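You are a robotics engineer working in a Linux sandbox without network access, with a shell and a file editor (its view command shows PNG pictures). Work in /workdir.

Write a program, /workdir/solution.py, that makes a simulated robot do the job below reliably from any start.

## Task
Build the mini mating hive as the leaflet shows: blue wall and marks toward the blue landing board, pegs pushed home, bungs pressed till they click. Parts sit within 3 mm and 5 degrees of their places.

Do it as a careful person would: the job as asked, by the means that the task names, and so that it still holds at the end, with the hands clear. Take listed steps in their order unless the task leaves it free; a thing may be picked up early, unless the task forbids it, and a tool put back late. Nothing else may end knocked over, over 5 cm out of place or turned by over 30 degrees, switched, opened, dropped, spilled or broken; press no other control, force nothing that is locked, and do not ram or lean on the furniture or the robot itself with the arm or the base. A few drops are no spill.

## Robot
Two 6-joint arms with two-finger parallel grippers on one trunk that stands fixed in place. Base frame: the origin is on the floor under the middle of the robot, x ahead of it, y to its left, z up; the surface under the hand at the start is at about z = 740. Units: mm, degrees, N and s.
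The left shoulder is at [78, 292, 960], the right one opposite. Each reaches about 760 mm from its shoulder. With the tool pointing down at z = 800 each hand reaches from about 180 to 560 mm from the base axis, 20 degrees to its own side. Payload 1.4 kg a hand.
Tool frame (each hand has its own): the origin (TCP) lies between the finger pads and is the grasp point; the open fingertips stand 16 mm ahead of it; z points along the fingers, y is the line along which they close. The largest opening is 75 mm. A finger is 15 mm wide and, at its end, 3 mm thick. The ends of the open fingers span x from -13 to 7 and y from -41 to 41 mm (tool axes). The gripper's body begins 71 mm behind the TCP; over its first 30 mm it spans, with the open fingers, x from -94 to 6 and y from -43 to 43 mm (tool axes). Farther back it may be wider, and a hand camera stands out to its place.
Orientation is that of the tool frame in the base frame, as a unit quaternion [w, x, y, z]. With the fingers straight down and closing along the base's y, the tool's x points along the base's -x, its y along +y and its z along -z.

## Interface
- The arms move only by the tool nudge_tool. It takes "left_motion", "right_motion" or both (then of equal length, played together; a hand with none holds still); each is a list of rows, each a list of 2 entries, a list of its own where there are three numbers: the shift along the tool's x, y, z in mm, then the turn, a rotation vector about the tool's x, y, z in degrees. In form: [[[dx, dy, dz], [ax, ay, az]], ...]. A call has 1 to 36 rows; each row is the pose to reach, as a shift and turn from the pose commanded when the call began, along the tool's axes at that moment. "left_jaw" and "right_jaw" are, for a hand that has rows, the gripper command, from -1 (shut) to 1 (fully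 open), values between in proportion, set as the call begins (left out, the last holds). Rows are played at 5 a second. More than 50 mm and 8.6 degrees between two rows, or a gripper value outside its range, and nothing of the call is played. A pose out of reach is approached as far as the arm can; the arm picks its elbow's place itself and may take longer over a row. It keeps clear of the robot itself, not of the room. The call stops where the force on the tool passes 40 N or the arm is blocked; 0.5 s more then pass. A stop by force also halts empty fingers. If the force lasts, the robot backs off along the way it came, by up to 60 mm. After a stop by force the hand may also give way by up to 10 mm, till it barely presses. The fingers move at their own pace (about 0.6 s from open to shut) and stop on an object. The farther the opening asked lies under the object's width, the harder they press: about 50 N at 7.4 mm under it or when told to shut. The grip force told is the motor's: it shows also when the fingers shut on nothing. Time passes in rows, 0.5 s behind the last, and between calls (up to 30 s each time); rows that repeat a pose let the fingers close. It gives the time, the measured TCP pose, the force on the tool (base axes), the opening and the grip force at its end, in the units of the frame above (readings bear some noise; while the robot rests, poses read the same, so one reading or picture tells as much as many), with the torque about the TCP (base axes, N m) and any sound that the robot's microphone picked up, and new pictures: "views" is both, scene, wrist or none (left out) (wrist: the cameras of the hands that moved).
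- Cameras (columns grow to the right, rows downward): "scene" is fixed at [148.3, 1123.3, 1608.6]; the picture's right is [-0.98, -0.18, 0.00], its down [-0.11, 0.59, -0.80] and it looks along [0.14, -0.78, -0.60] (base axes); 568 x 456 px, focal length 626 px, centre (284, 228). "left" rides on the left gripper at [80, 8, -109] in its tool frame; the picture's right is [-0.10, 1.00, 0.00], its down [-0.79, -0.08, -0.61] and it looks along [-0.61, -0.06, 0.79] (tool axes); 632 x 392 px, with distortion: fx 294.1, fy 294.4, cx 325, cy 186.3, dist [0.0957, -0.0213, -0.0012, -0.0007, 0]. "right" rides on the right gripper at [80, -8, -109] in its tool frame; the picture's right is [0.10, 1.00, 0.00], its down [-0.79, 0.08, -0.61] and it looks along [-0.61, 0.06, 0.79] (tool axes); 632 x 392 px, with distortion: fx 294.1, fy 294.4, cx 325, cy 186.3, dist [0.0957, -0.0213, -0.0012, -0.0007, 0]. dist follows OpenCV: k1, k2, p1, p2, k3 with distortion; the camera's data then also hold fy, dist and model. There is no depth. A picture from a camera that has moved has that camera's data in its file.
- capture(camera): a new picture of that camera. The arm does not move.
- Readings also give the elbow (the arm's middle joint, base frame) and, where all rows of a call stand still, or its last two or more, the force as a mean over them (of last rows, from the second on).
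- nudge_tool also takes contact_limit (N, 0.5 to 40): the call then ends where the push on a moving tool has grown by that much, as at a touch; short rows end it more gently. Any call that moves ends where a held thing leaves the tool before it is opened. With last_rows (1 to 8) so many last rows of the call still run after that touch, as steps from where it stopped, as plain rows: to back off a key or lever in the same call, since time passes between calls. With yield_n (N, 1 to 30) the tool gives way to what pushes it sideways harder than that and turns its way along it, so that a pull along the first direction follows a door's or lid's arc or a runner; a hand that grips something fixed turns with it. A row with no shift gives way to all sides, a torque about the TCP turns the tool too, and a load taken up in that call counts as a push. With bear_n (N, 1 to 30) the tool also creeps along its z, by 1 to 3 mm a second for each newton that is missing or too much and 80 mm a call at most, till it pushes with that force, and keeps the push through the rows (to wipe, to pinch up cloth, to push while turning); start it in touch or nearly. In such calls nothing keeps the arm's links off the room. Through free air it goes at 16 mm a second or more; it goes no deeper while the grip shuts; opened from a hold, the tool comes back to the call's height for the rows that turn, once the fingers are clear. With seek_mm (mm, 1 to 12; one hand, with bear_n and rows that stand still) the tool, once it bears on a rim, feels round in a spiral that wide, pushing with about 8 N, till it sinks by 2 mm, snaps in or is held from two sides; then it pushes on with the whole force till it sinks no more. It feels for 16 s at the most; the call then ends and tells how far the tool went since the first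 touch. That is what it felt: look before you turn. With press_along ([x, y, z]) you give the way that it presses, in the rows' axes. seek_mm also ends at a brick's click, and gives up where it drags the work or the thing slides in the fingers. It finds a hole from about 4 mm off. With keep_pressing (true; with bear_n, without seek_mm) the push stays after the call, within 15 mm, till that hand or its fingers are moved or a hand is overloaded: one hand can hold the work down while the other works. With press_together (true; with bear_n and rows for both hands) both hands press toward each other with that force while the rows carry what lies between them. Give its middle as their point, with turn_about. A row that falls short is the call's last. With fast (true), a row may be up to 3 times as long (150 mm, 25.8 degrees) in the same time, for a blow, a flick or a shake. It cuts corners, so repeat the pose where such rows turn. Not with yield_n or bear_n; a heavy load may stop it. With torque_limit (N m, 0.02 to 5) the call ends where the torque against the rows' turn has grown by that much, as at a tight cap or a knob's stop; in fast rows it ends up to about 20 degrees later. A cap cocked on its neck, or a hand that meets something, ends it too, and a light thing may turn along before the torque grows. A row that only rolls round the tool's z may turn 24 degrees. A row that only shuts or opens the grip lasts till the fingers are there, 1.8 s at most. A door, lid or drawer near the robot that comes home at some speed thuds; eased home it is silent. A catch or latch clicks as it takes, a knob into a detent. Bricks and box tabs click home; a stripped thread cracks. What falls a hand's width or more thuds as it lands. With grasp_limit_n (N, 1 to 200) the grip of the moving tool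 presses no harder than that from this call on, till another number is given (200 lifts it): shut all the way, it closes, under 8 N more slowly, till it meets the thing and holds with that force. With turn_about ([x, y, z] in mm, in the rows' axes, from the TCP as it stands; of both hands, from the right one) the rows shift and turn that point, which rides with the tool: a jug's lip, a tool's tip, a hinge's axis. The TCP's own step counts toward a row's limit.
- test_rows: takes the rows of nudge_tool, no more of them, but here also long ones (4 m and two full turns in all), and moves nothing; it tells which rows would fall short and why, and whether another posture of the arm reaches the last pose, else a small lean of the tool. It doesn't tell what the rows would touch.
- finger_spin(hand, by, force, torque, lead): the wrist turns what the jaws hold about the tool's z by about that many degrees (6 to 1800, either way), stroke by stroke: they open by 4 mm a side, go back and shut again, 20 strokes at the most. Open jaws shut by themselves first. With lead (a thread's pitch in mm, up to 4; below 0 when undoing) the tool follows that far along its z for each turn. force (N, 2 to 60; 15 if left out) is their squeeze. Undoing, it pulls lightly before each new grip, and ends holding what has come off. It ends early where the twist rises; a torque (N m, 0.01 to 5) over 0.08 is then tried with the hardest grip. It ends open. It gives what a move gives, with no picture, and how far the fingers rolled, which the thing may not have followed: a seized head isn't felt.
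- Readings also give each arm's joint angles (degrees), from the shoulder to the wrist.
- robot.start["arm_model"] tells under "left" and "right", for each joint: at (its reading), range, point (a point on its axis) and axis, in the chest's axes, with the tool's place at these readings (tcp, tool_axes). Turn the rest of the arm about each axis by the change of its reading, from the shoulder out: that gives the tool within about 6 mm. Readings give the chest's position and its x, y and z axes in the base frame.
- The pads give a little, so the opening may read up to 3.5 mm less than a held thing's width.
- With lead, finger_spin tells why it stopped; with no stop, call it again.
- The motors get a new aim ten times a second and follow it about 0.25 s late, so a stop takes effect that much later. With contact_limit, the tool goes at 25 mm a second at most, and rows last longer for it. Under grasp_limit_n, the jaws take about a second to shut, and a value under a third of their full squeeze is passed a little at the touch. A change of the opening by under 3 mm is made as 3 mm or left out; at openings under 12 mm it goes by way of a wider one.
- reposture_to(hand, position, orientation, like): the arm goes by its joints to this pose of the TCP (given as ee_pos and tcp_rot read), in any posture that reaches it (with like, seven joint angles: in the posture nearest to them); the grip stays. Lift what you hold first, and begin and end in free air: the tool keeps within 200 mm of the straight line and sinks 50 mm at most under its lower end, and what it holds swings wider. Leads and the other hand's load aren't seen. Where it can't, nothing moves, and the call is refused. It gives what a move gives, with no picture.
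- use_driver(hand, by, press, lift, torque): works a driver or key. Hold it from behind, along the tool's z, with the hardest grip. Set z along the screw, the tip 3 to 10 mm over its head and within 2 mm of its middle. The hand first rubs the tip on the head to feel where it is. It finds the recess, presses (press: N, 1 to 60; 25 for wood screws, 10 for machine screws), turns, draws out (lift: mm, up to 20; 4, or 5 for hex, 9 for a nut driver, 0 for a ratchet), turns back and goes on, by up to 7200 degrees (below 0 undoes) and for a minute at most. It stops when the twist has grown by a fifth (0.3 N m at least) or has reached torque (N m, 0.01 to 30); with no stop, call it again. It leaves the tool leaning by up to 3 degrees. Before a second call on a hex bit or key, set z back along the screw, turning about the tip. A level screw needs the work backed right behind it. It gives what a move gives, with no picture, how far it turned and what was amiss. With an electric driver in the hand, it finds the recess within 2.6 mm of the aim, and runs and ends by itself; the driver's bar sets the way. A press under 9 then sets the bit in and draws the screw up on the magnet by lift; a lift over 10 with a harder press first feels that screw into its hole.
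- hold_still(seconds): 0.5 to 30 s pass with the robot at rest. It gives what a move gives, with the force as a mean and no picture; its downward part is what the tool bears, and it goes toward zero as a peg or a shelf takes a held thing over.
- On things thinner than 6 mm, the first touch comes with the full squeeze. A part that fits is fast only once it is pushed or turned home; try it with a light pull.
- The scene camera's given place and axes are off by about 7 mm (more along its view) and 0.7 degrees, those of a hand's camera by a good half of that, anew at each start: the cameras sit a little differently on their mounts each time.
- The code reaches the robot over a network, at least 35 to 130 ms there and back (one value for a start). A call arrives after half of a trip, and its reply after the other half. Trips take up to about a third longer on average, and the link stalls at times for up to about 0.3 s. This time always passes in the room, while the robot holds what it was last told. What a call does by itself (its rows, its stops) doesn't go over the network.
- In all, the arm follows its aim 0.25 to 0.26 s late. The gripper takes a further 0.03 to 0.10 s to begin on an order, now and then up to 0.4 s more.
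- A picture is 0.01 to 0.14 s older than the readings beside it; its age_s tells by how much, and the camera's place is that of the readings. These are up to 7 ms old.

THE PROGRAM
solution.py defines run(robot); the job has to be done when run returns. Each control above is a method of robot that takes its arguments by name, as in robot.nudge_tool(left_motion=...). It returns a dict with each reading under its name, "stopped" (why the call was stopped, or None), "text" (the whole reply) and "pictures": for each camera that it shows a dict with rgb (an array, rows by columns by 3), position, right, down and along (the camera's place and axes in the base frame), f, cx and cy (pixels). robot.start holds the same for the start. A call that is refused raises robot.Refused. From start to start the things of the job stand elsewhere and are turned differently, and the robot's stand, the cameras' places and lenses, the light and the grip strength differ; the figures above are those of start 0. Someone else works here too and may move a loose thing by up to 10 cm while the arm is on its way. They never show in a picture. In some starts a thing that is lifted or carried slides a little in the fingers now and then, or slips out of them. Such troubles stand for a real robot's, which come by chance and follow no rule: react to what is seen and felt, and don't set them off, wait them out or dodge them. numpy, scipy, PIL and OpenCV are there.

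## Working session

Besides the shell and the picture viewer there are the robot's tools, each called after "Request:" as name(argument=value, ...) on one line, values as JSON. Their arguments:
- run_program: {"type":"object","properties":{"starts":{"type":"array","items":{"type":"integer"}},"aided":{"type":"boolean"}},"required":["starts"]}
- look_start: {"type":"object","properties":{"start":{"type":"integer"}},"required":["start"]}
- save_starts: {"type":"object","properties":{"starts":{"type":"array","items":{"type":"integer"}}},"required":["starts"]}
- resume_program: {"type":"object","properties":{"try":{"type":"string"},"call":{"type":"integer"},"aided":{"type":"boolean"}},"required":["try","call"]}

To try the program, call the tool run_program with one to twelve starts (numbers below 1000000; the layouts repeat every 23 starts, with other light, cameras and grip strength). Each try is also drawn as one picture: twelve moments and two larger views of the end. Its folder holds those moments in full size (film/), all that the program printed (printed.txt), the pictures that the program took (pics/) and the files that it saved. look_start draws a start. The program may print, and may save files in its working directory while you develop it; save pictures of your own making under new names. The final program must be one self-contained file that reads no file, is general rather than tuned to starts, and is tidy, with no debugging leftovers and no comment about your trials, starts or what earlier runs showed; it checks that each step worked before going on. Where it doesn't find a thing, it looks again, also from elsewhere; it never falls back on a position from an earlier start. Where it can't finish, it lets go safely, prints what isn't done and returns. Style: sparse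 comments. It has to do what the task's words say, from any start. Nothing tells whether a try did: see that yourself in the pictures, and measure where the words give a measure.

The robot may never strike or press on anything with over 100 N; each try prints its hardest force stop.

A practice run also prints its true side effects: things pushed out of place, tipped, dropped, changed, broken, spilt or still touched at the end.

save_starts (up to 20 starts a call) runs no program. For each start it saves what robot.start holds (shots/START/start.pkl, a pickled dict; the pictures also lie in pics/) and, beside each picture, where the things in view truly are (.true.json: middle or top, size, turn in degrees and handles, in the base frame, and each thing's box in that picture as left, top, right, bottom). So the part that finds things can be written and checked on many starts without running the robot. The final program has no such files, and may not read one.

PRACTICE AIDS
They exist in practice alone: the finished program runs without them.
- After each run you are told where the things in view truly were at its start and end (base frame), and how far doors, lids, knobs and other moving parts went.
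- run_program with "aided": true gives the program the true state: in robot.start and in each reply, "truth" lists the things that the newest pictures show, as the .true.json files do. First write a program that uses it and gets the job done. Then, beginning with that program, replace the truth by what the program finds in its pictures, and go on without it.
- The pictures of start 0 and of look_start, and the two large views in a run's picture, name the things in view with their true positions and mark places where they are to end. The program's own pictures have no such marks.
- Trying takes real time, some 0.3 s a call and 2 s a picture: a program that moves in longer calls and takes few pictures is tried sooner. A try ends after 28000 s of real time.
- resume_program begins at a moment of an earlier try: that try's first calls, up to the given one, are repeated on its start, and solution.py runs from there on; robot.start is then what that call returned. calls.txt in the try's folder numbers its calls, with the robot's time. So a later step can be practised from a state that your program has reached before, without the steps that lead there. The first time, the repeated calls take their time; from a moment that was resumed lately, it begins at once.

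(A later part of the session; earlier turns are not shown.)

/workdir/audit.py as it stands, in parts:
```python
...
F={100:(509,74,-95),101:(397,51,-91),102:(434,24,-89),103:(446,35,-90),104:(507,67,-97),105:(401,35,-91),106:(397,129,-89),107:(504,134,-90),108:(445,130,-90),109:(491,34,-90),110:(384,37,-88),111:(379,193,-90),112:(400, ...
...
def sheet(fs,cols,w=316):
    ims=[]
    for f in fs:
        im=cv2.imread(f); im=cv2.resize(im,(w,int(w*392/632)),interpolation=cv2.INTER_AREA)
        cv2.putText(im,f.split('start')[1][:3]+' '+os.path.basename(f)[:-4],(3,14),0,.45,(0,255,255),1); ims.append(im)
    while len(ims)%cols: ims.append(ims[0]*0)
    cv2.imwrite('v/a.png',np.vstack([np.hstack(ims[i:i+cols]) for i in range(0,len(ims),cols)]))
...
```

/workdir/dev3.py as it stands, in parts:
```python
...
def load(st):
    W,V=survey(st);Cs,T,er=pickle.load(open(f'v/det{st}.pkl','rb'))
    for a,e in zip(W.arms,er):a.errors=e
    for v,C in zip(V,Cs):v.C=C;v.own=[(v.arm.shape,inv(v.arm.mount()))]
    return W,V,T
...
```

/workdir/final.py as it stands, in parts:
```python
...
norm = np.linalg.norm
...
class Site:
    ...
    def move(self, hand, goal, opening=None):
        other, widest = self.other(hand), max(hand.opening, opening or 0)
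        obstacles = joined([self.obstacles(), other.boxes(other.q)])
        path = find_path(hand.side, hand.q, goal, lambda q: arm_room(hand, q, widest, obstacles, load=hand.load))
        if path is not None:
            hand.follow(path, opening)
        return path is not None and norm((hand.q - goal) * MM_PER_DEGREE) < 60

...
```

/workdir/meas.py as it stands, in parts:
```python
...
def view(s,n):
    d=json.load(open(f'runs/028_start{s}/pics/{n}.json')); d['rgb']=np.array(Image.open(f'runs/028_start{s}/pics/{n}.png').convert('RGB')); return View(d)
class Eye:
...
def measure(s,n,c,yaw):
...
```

View /workdir/v/au_112_113.png

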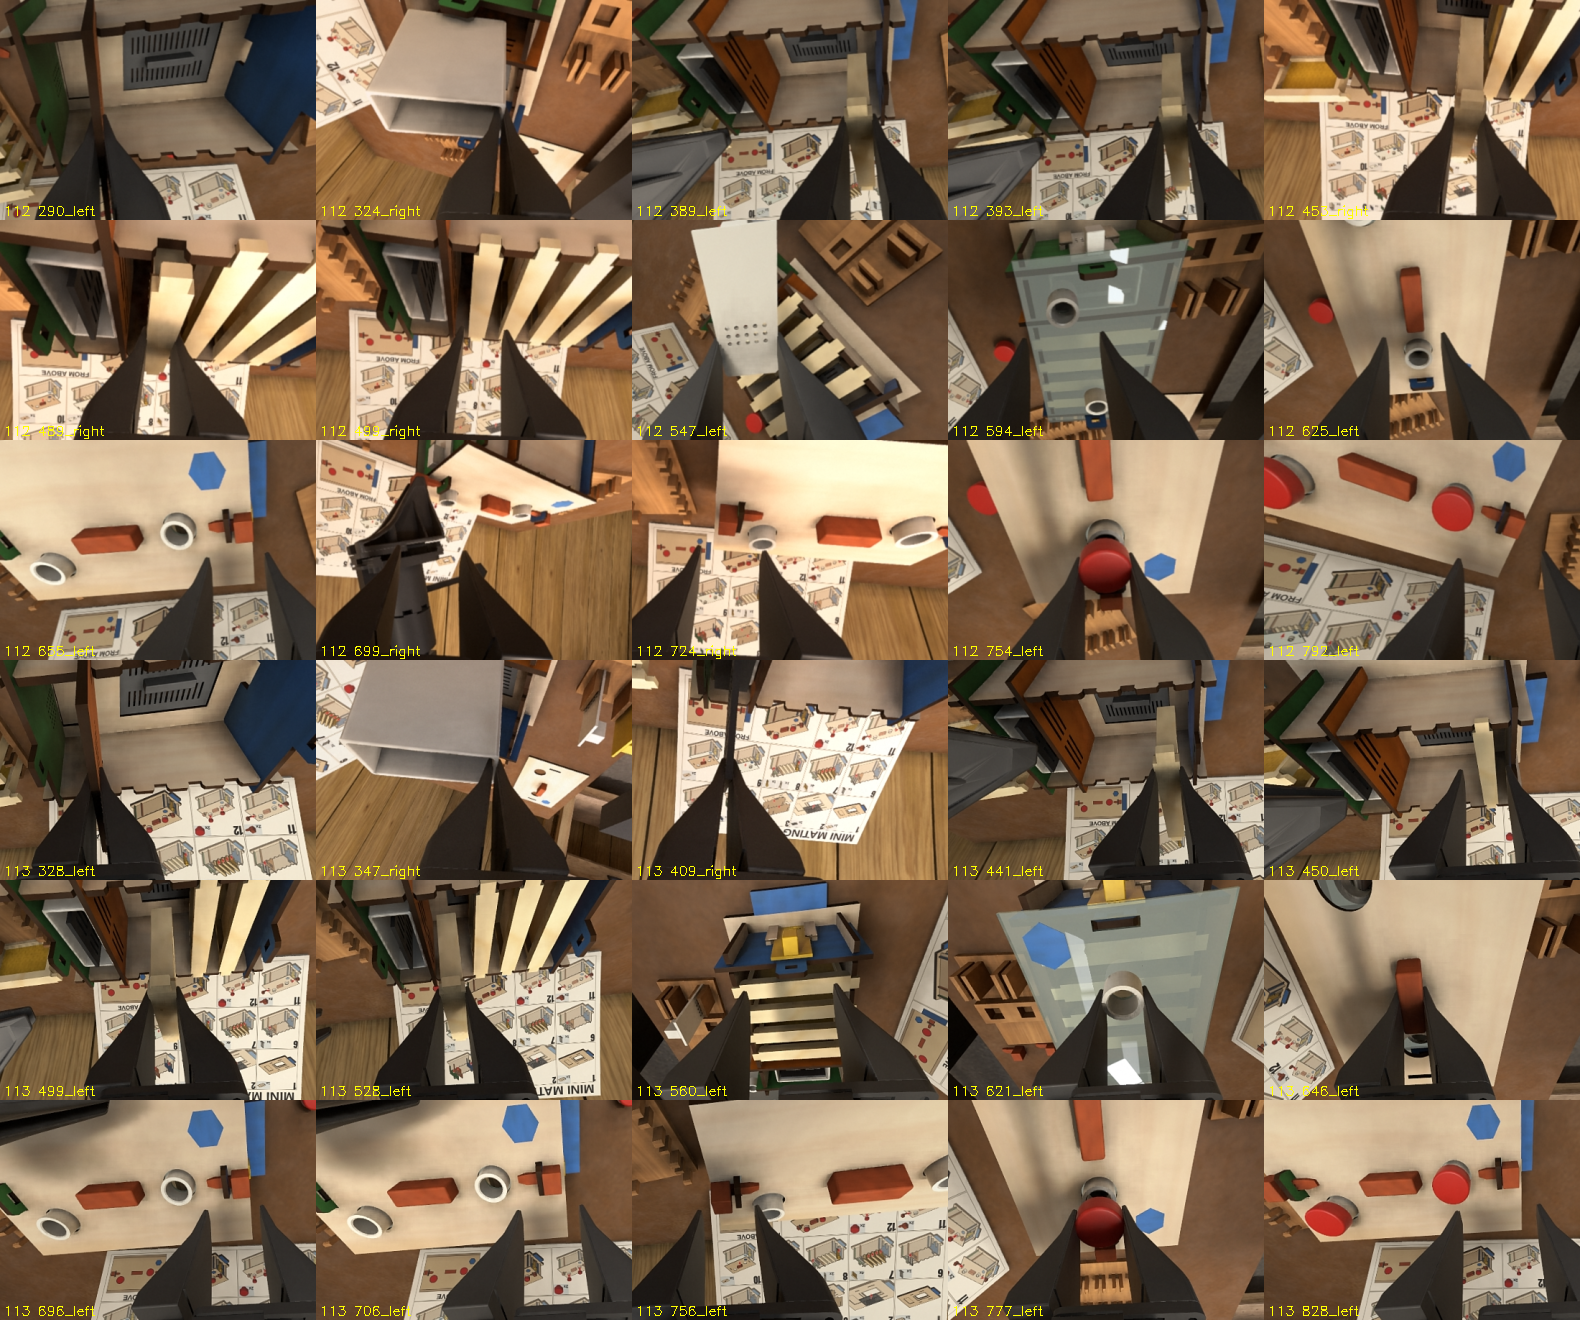

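View /workdir/v/au_114_115.png

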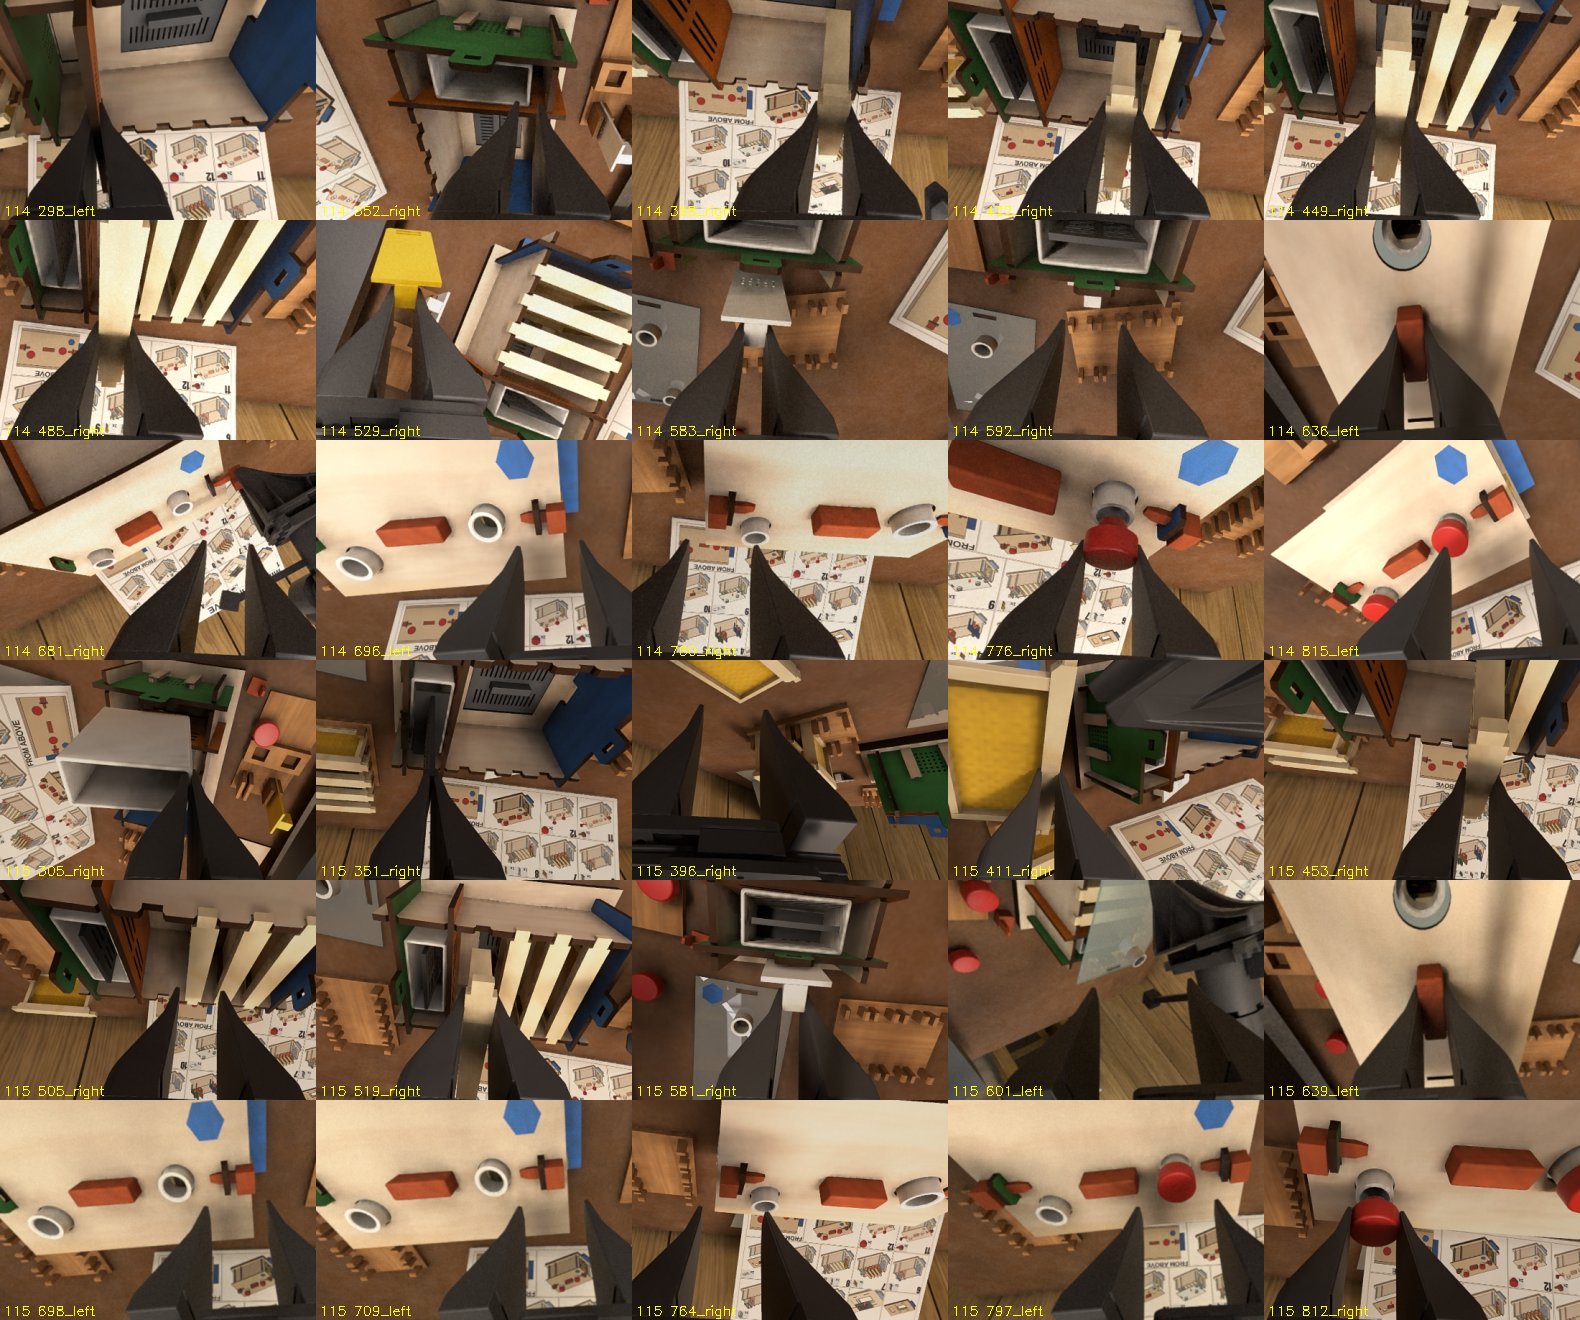

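View /workdir/v/au_116_117.png

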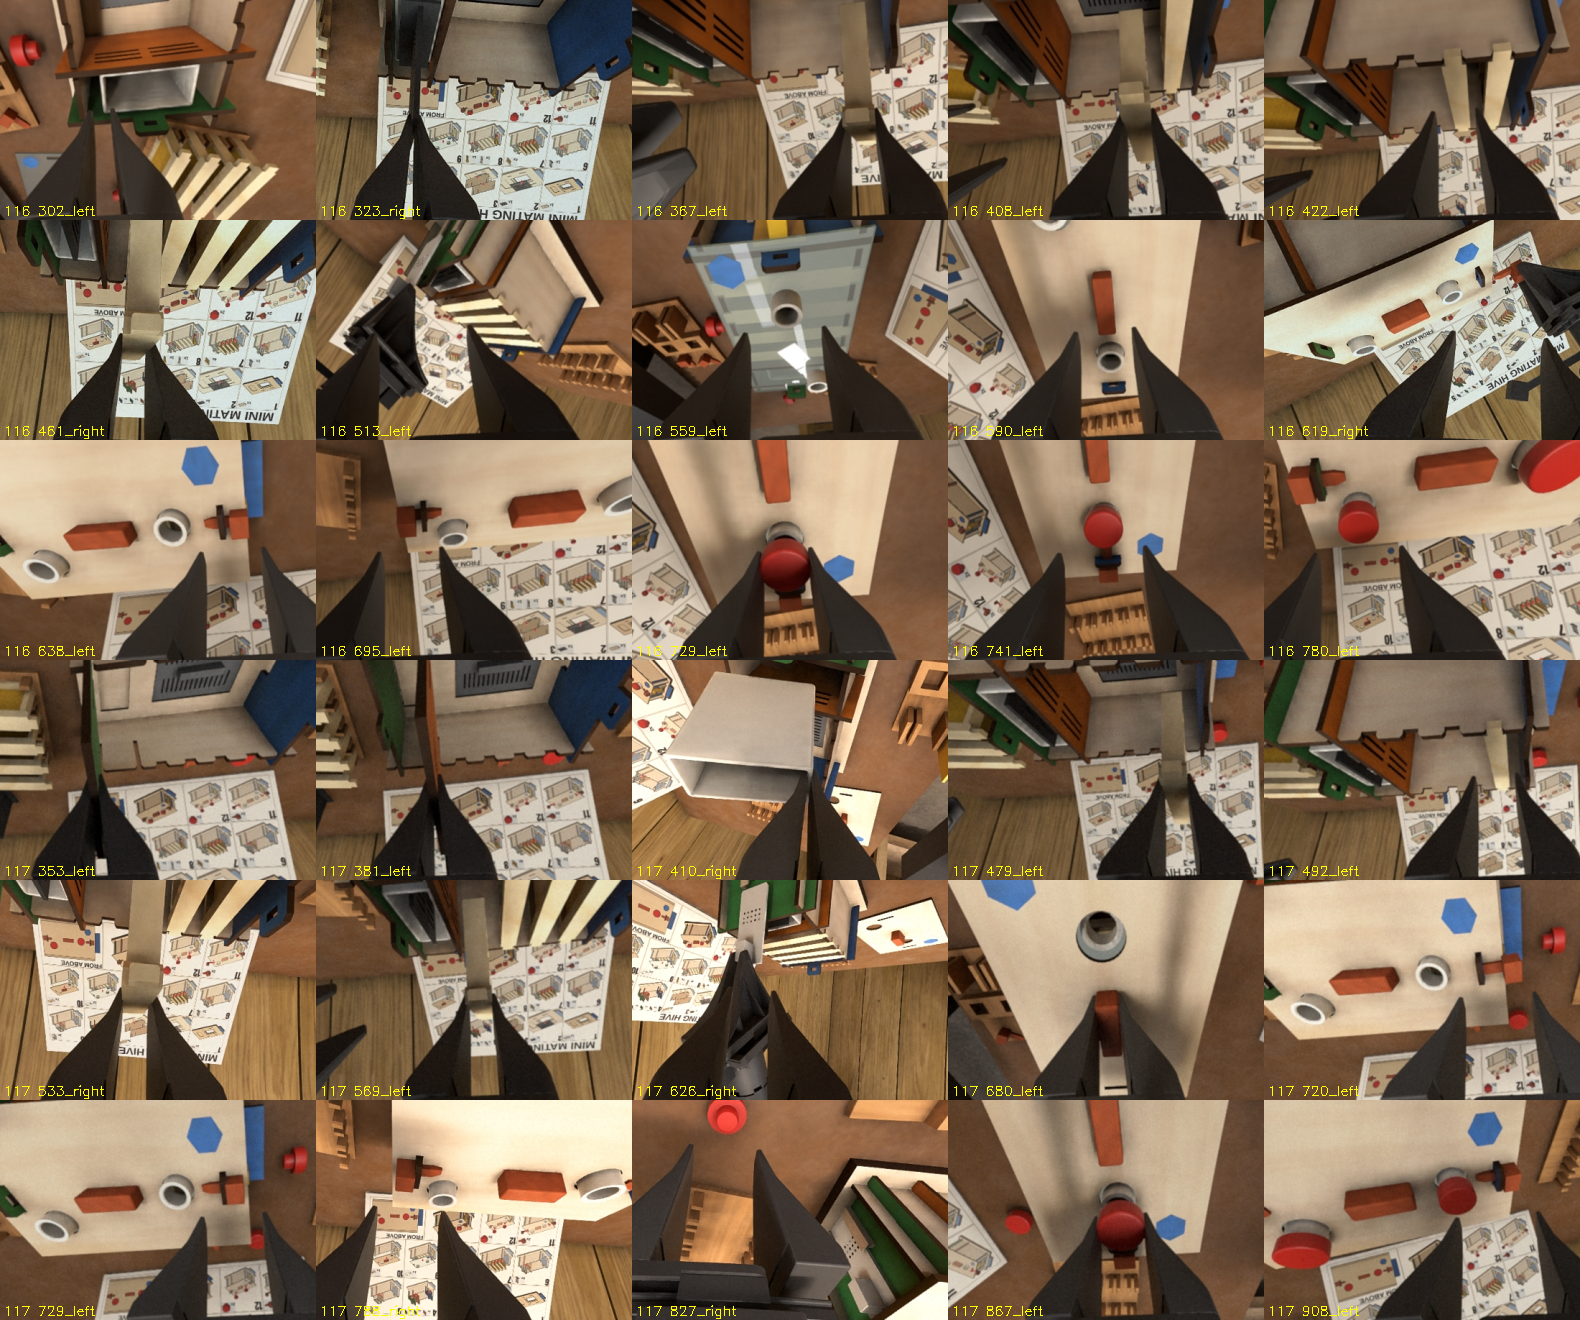

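View /workdir/v/au_118_119.png

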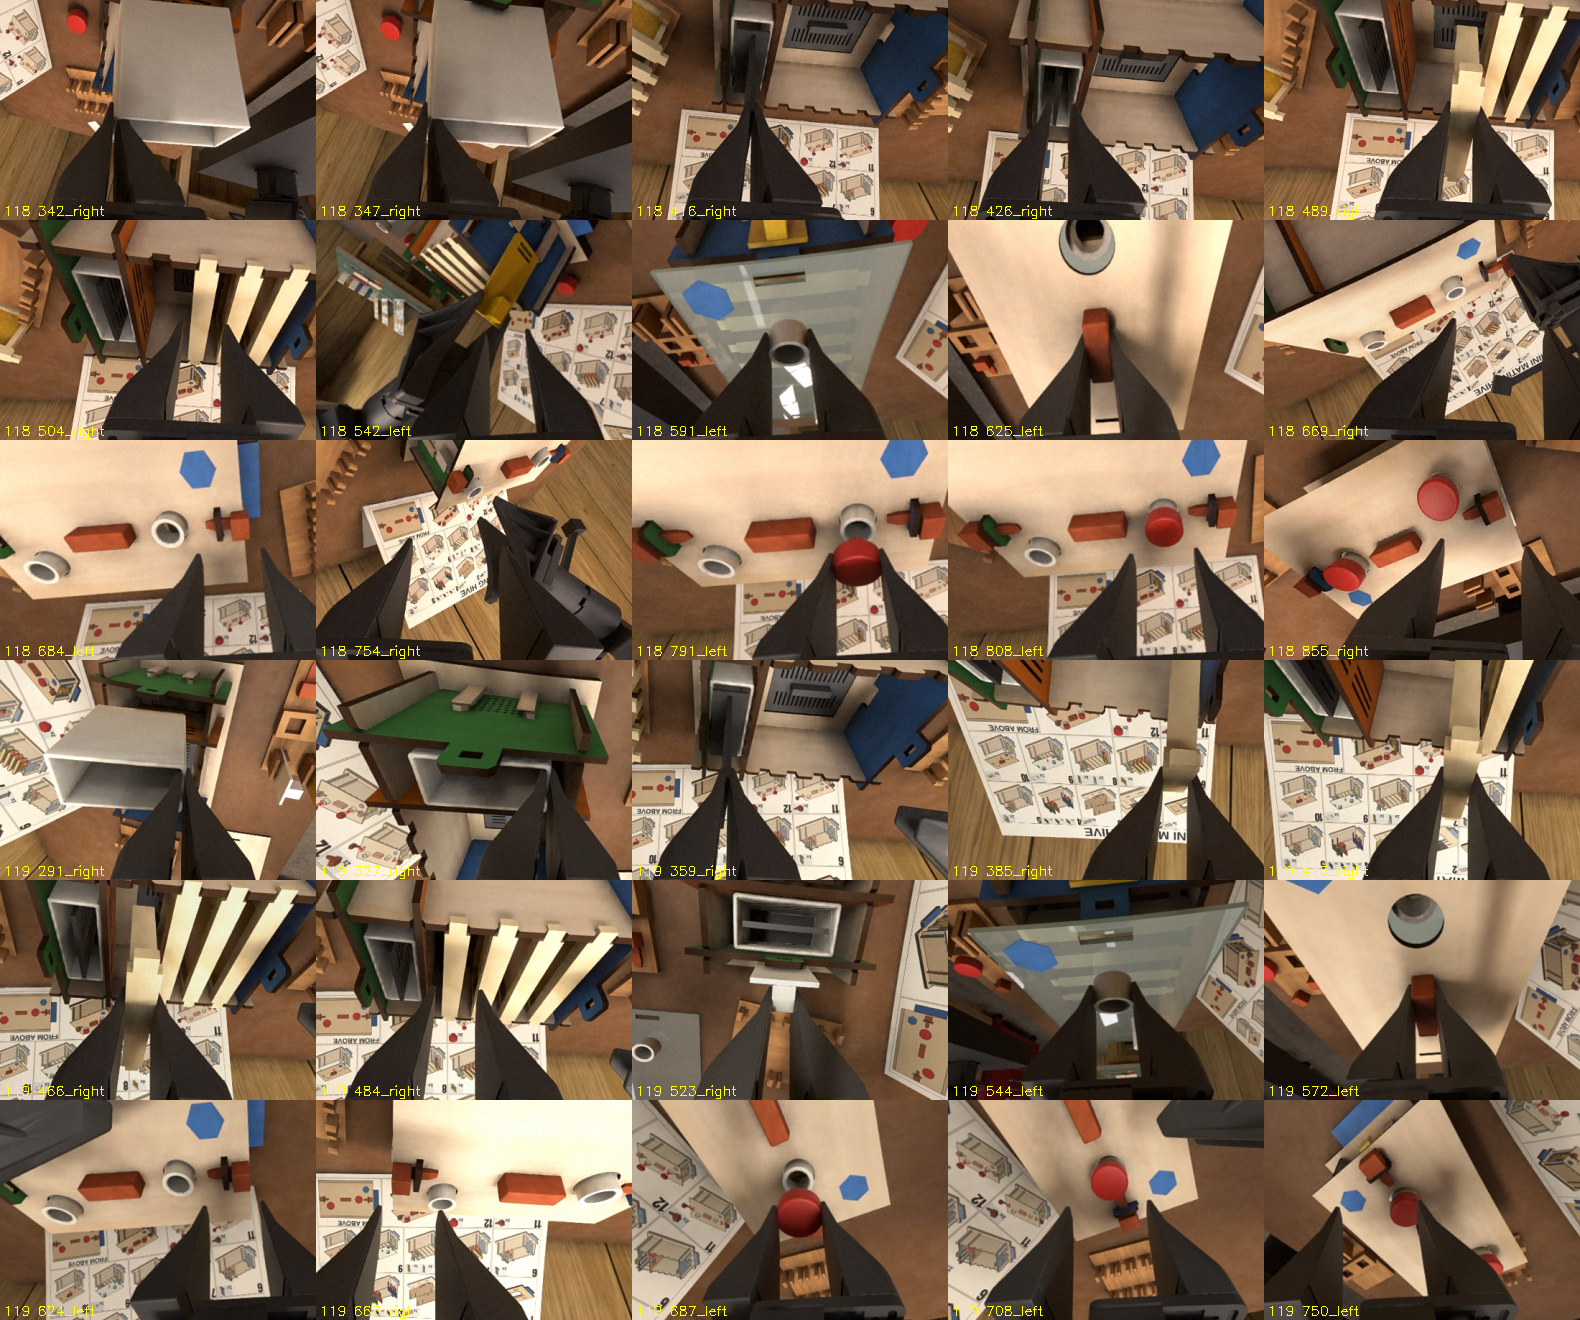

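View /workdir/v/au_120_121.png

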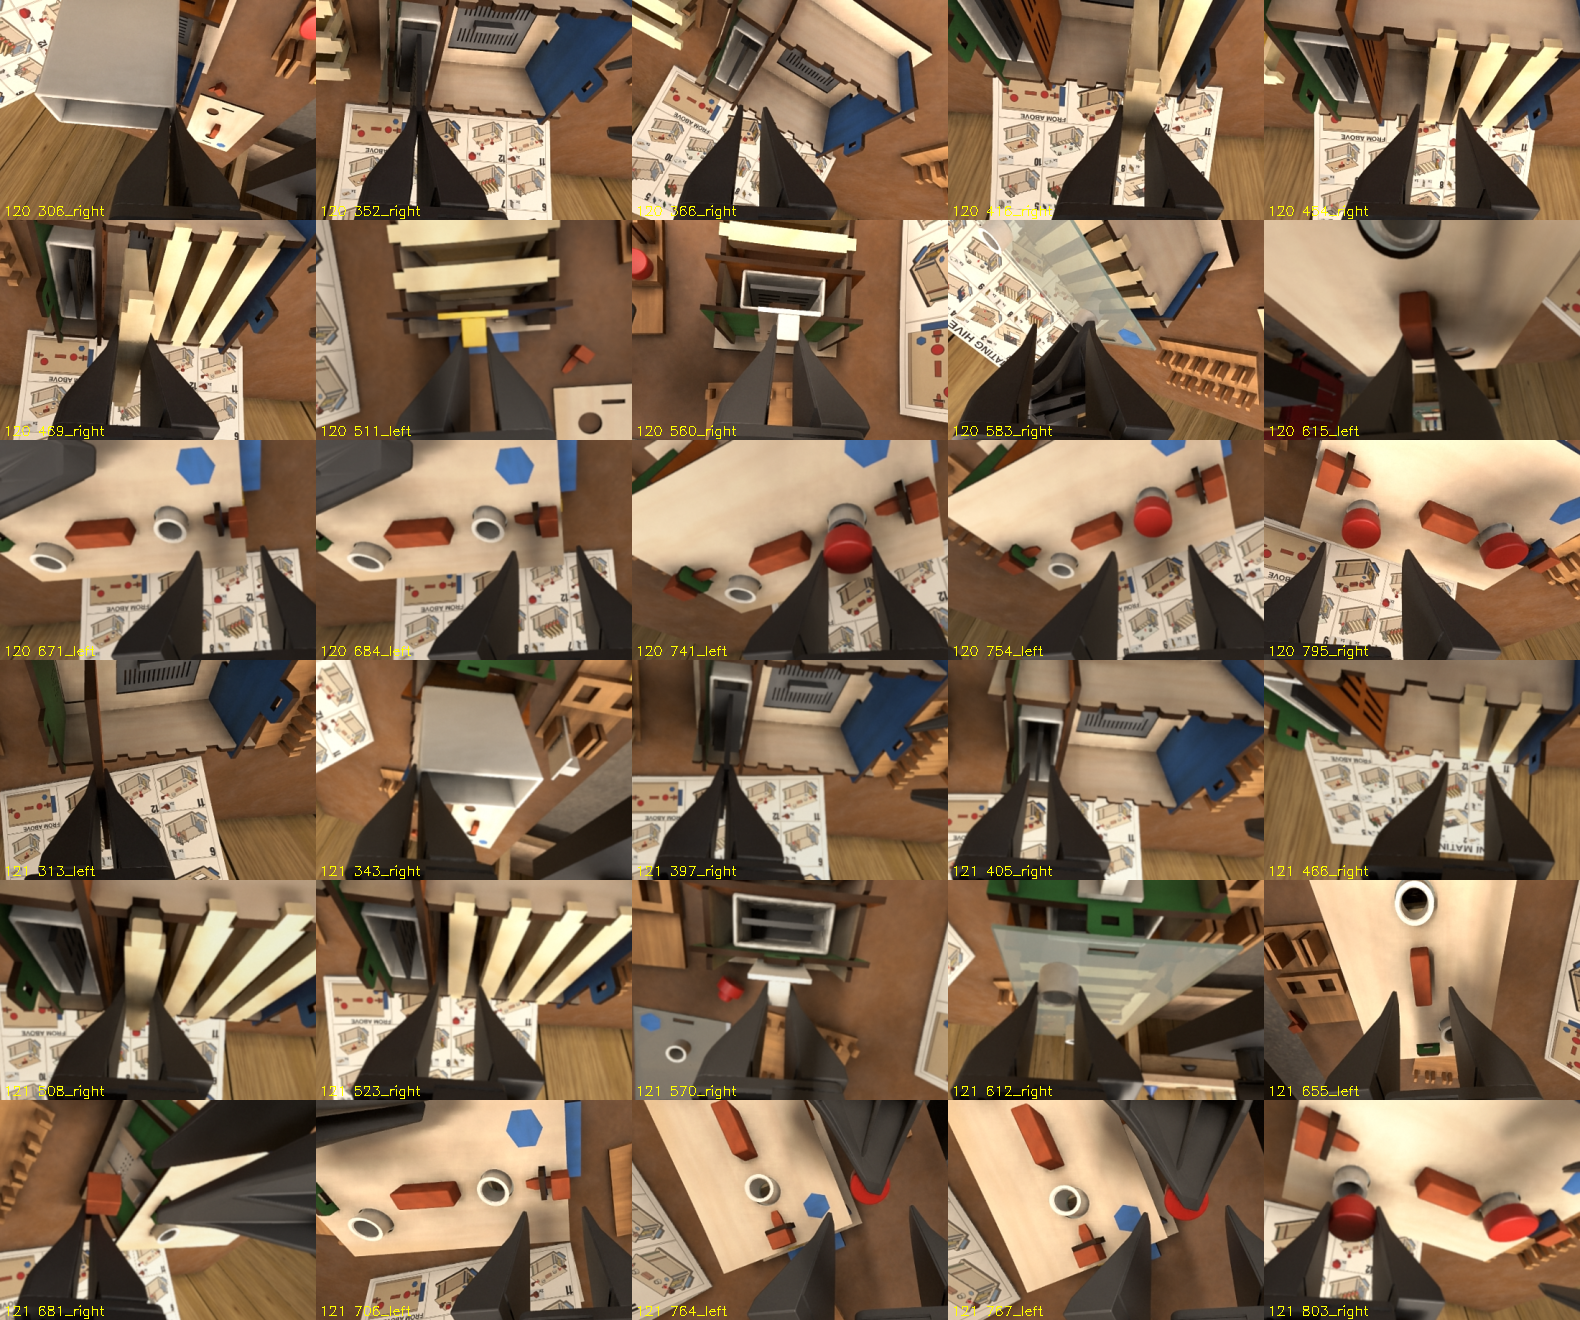

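```bash
cd /workdir && python3 - <<'E'
from audit import sheet,F
import glob,os,shutil,json,numpy as np,cv2
num=lambda f:int(os.path.basename(f).split('_')[0])
def fs(s,a,b,k):
    L=[f for f in sorted(glob.glob(f'runs/030_start{s}/pics/*.png'),key=num) if a<=num(f)<=b and 'scene' not in f]
    k=min(k,len(L)); return [L[int(i*len(L)/k)] for i in range(k)]
sheet(fs(115,362,445,15)+fs(117,130,300,15),5); shutil.move('v/a.png','v/s115.png')
ims=[]
for s in range(112,122):
    x,y,a=F[s]; a=np.radians(a); R=np.array([[np.cos(a),-np.sin(a),0],[np.sin(a),np.cos(a),0],[0,0,1]])
    J=[f for f in sorted(glob.glob(f'runs/030_start{s}/pics/*.json'),key=num) if 'scene' not in f]; n=num(J[-1])
    for sg in (-1,1):
        p=R@[12.5+sg*110,0,795]+[x,y,0]; c=[]
        for f in J:
            if num(f)<.735*n: continue
            d=json.load(open(f)); P=np.array([d['right'],d['down'],d['along']])@(p-d['position'])
            if P[2]<20: continue
            u,v=P[:2]/P[2]*d['f']+[d['cx'],d['cy']]; out=sg*R[:,0]@(d['position']-p)/np.linalg.norm(P)
            if 30<u<600 and 15<v<370 and not(v>165 and abs(u-325)<70+(v-165)*.8): c.append((out/np.linalg.norm(P)**.5,f,u,v))
        for _,f,u,v in sorted(c)[::-1][:4:3][:2]:
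            im=cv2.imread(f[:-5]+'.png'); x0=int(np.clip(u-100,0,432)); y0=int(np.clip(v-75,0,242)); im=im[y0:y0+150,x0:x0+200].copy()
            cv2.putText(im,f'{s} {num(f)}',(3,146),0,.45,(0,255,255),1); ims.append(im)
        while len(ims)%2: ims.append(ims[0]*0)
while len(ims)%8: ims.append(ims[0]*0)
cv2.imwrite('v/slides.png',np.vstack([np.hstack(ims[i:i+8]) for i in range(0,len(ims),8)]))
E
sed -i "s/028_start/030_start/g; s/^for n in .*//" meas.py; cat >> meas.py <<'E'
import glob,os
for f in sorted(glob.glob('runs/030_start116/pics/7[7-9]*.png')): measure(116,os.path.basename(f)[:-4],(443,124),-96)
E
python3 meas.py
```

```text
116 780_left 0.25 [(array([-0.,  0.,  0.]), array([0., 0.])), (array([ 1.6,  2.8, -1.2]), array([  0.26, 102.  ]))]
116 780_right 0.75 [(array([-0. , -0.2, -0.4]), array([ 0.67, 24.  ])), (array([-0.3,  0. ,  0.7]), array([ 0.77, 35.  ]))]
116 783_left 0.79 [(array([-0.4,  0.3, -1.2]), array([ 0.72, 71.  ])), (array([0., 0., 0.]), array([0, 0]))]
116 785_left 0.73 [(array([-0.6,  0.1, -1. ]), array([ 0.76, 62.  ])), (array([-0.4,  0.4,  0.2]), array([ 0.65, 40.  ]))]
116 787_right 0.61 [(array([0., 0., 0.]), array([0., 0.])), (array([-0.8,  0.2, -0.3]), array([ 0.78, 67.  ]))]
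116 789_left 0.57 [(array([0., 0., 0.]), array([0, 0])), (array([-0.4, -0.2,  0.4]), array([ 0.7, 67. ]))]
```

View /workdir/v/s115.png

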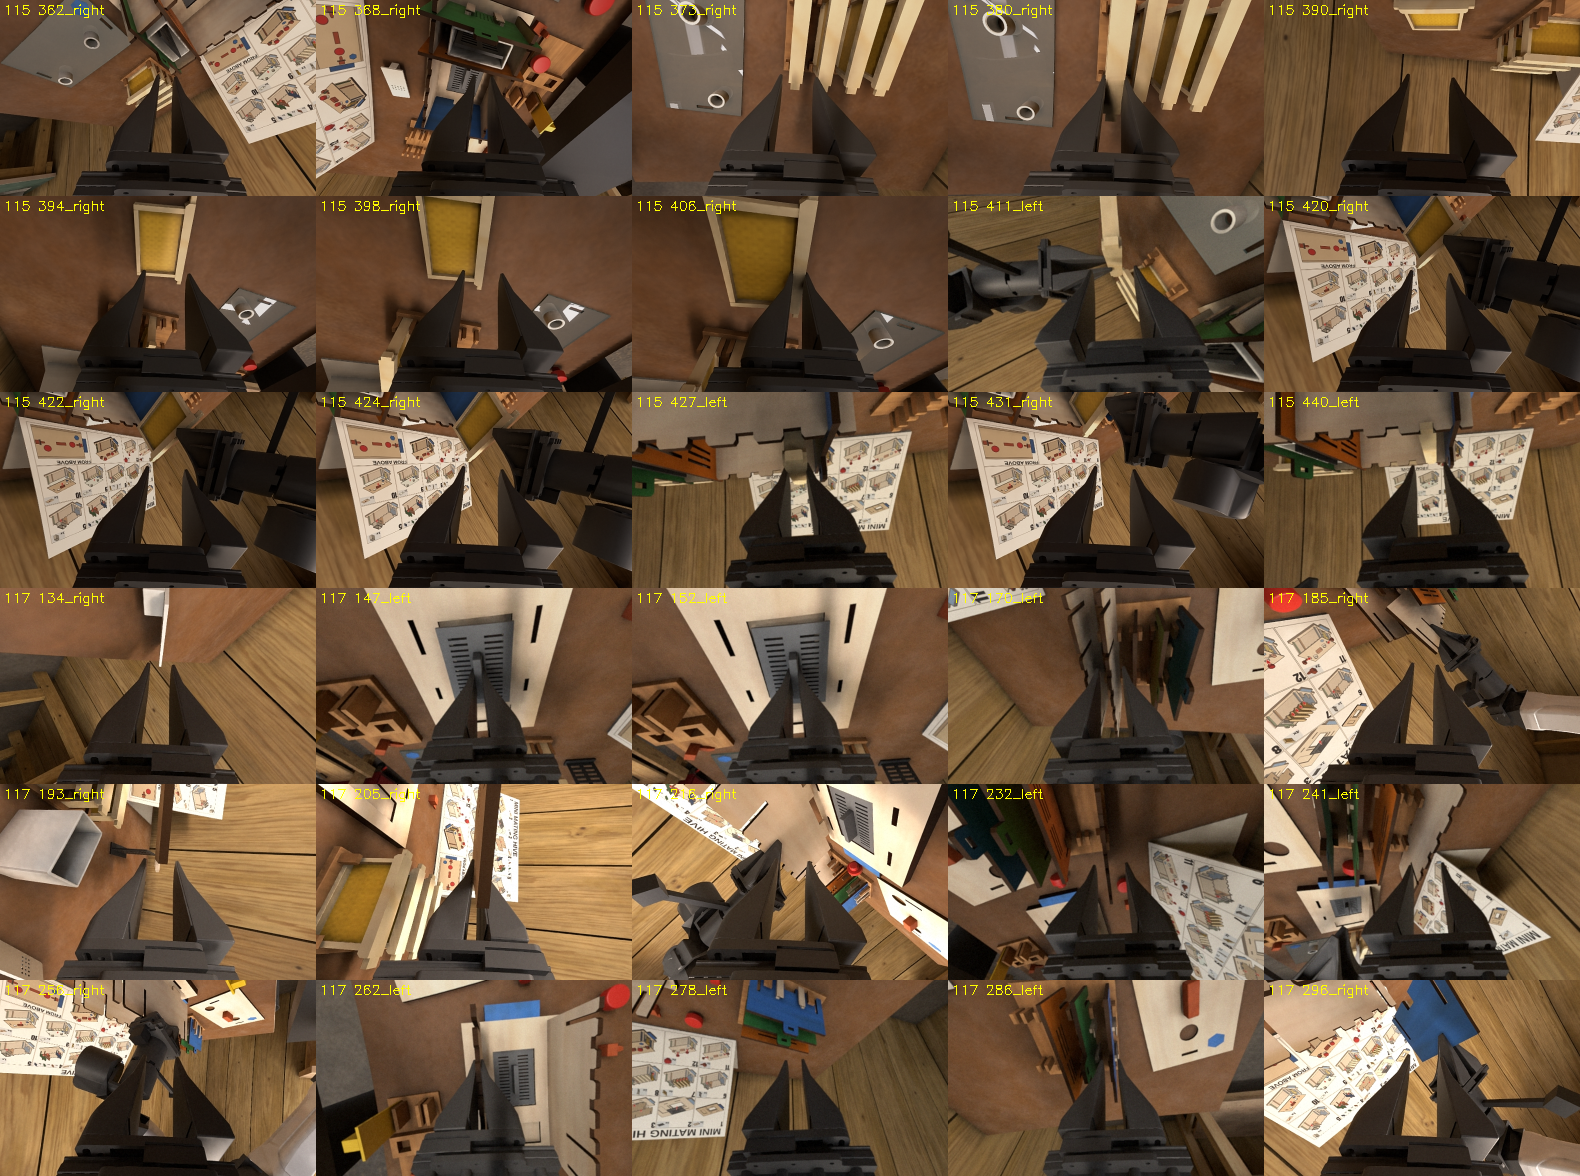

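View /workdir/v/slides.png

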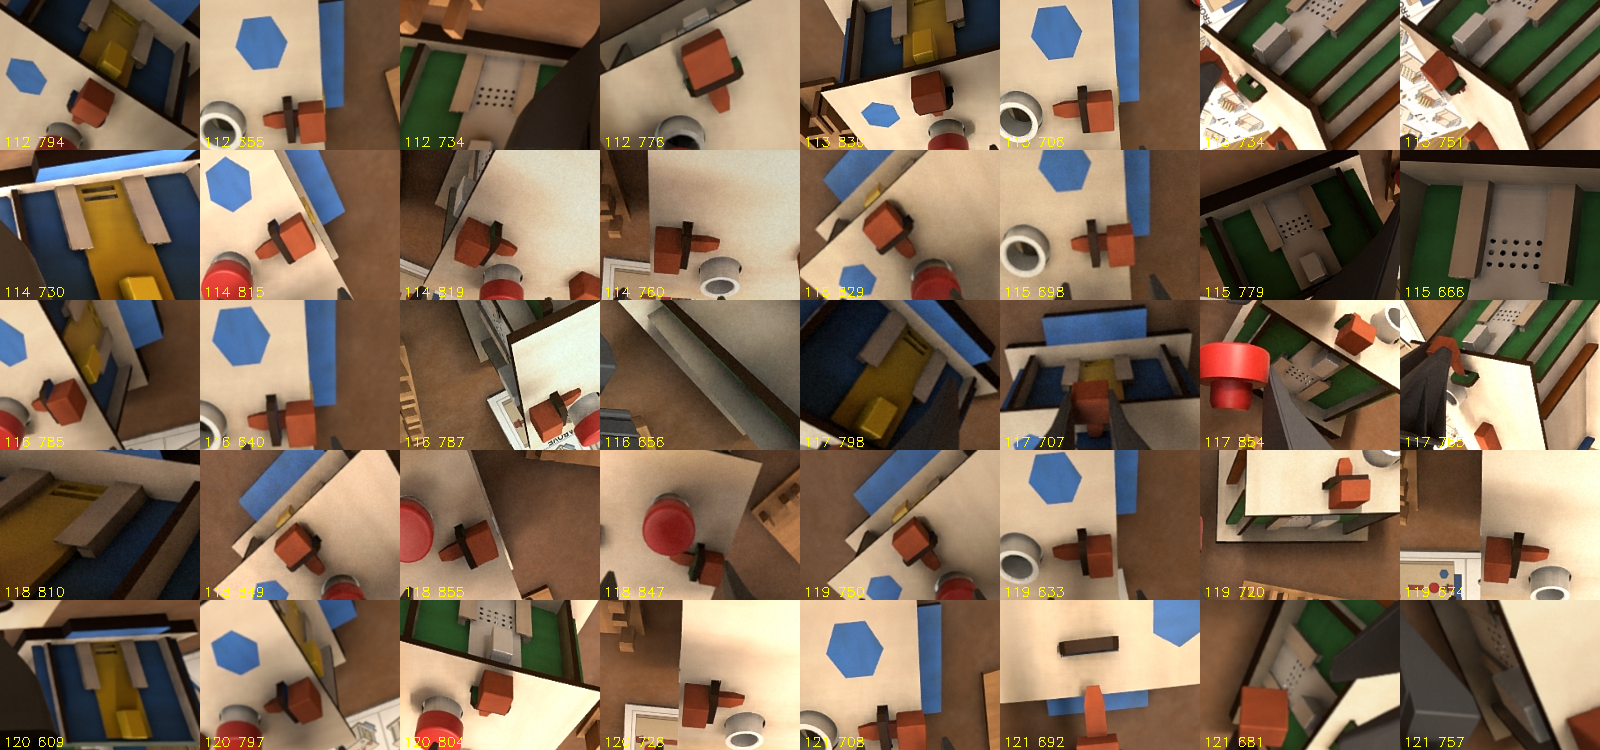

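```bash
cd /workdir && rm -f v/a.png && python3 - <<'E'
from audit import sheet
import glob,os
num=lambda f:int(os.path.basename(f).split('_')[0])
def fs(s,a,b,k):
    L=[f for f in sorted(glob.glob(f'runs/030_start{s}/pics/*.png'),key=num) if a<=num(f)<=b and 'scene' not in f]
    print([os.path.basename(f)[:-4] for f in L]); k=min(k,len(L)); return [L[int(i*len(L)/k)] for i in range(k)]
sheet(fs(115,378,394,10)+fs(118,560,584,12)+fs(121,535,562,12),5)
E
cmp solution.py final.py && echo final-in-place
```

```text
['380_right', '382_right', '387_right', '390_right', '392_right', '394_right']
['562_left', '567_left', '567_right', '569_right', '569_left', '571_left', '571_right', '577_left', '577_right', '580_left', '582_left']
['536_right', '536_left', '546_right', '546_left', '548_right', '548_left', '550_right', '550_left', '556_left', '556_right', '558_right', '560_right']
final-in-place
```

View /workdir/v/a.png

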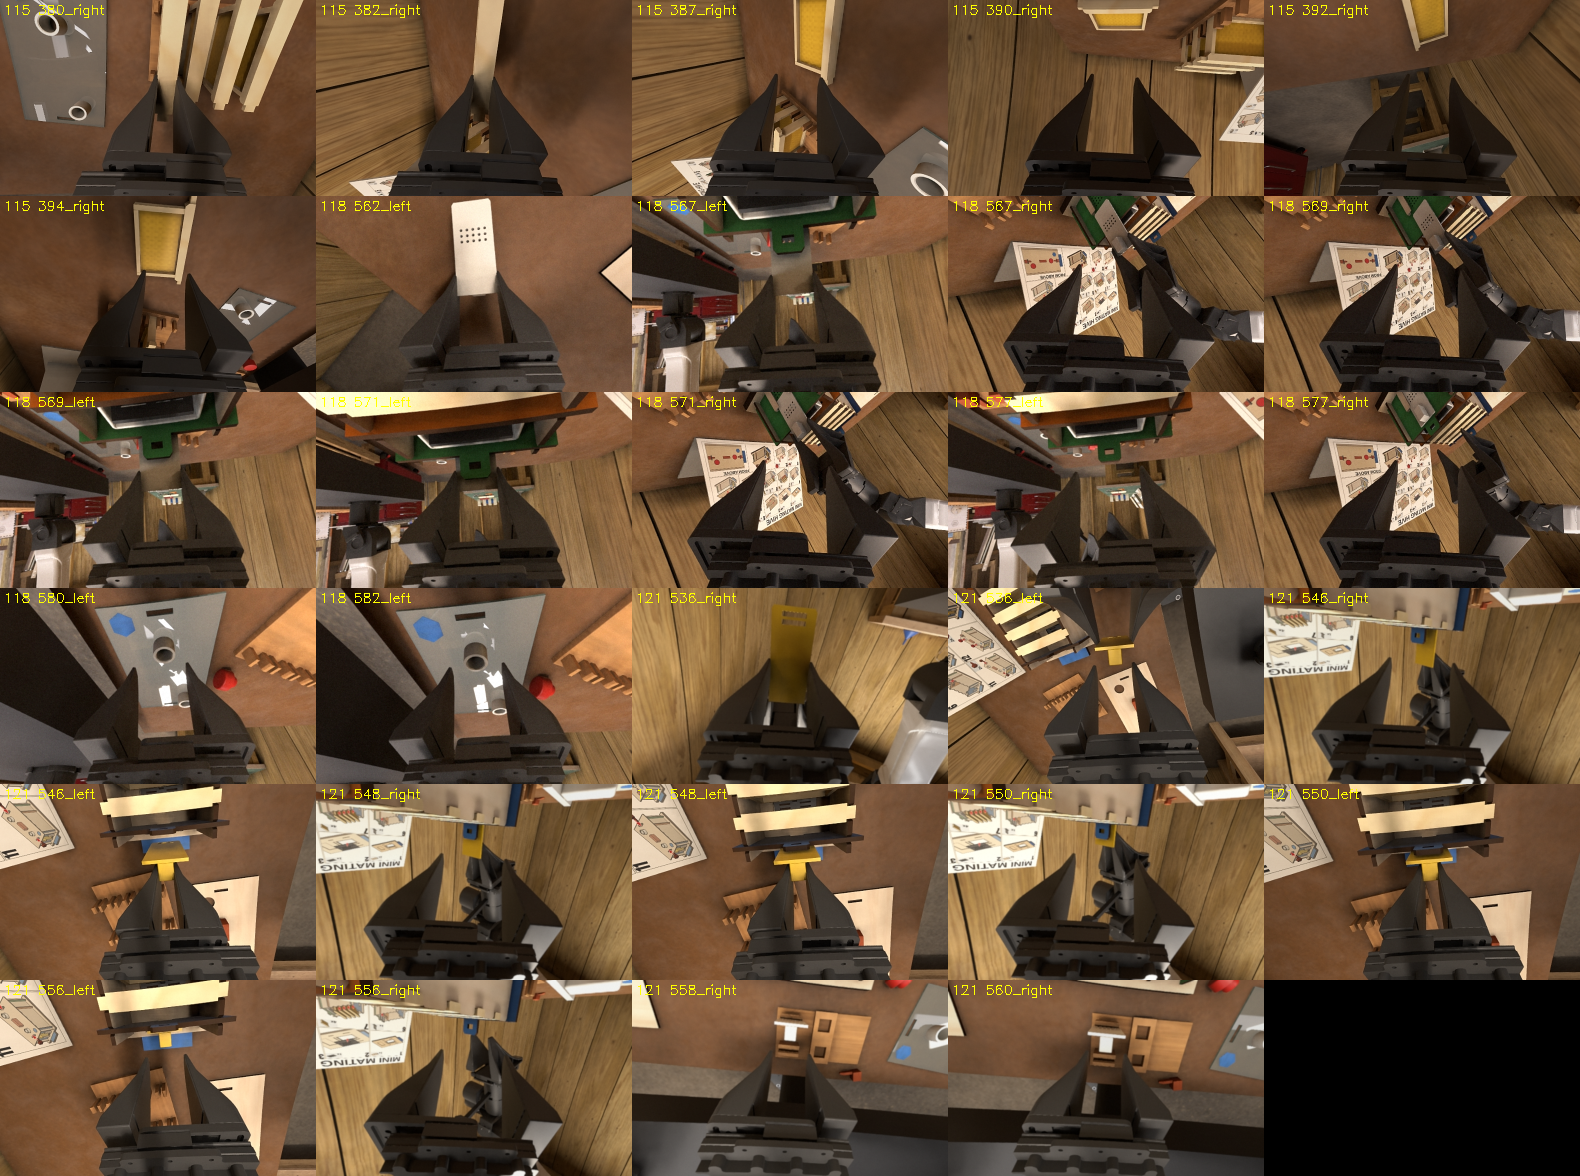

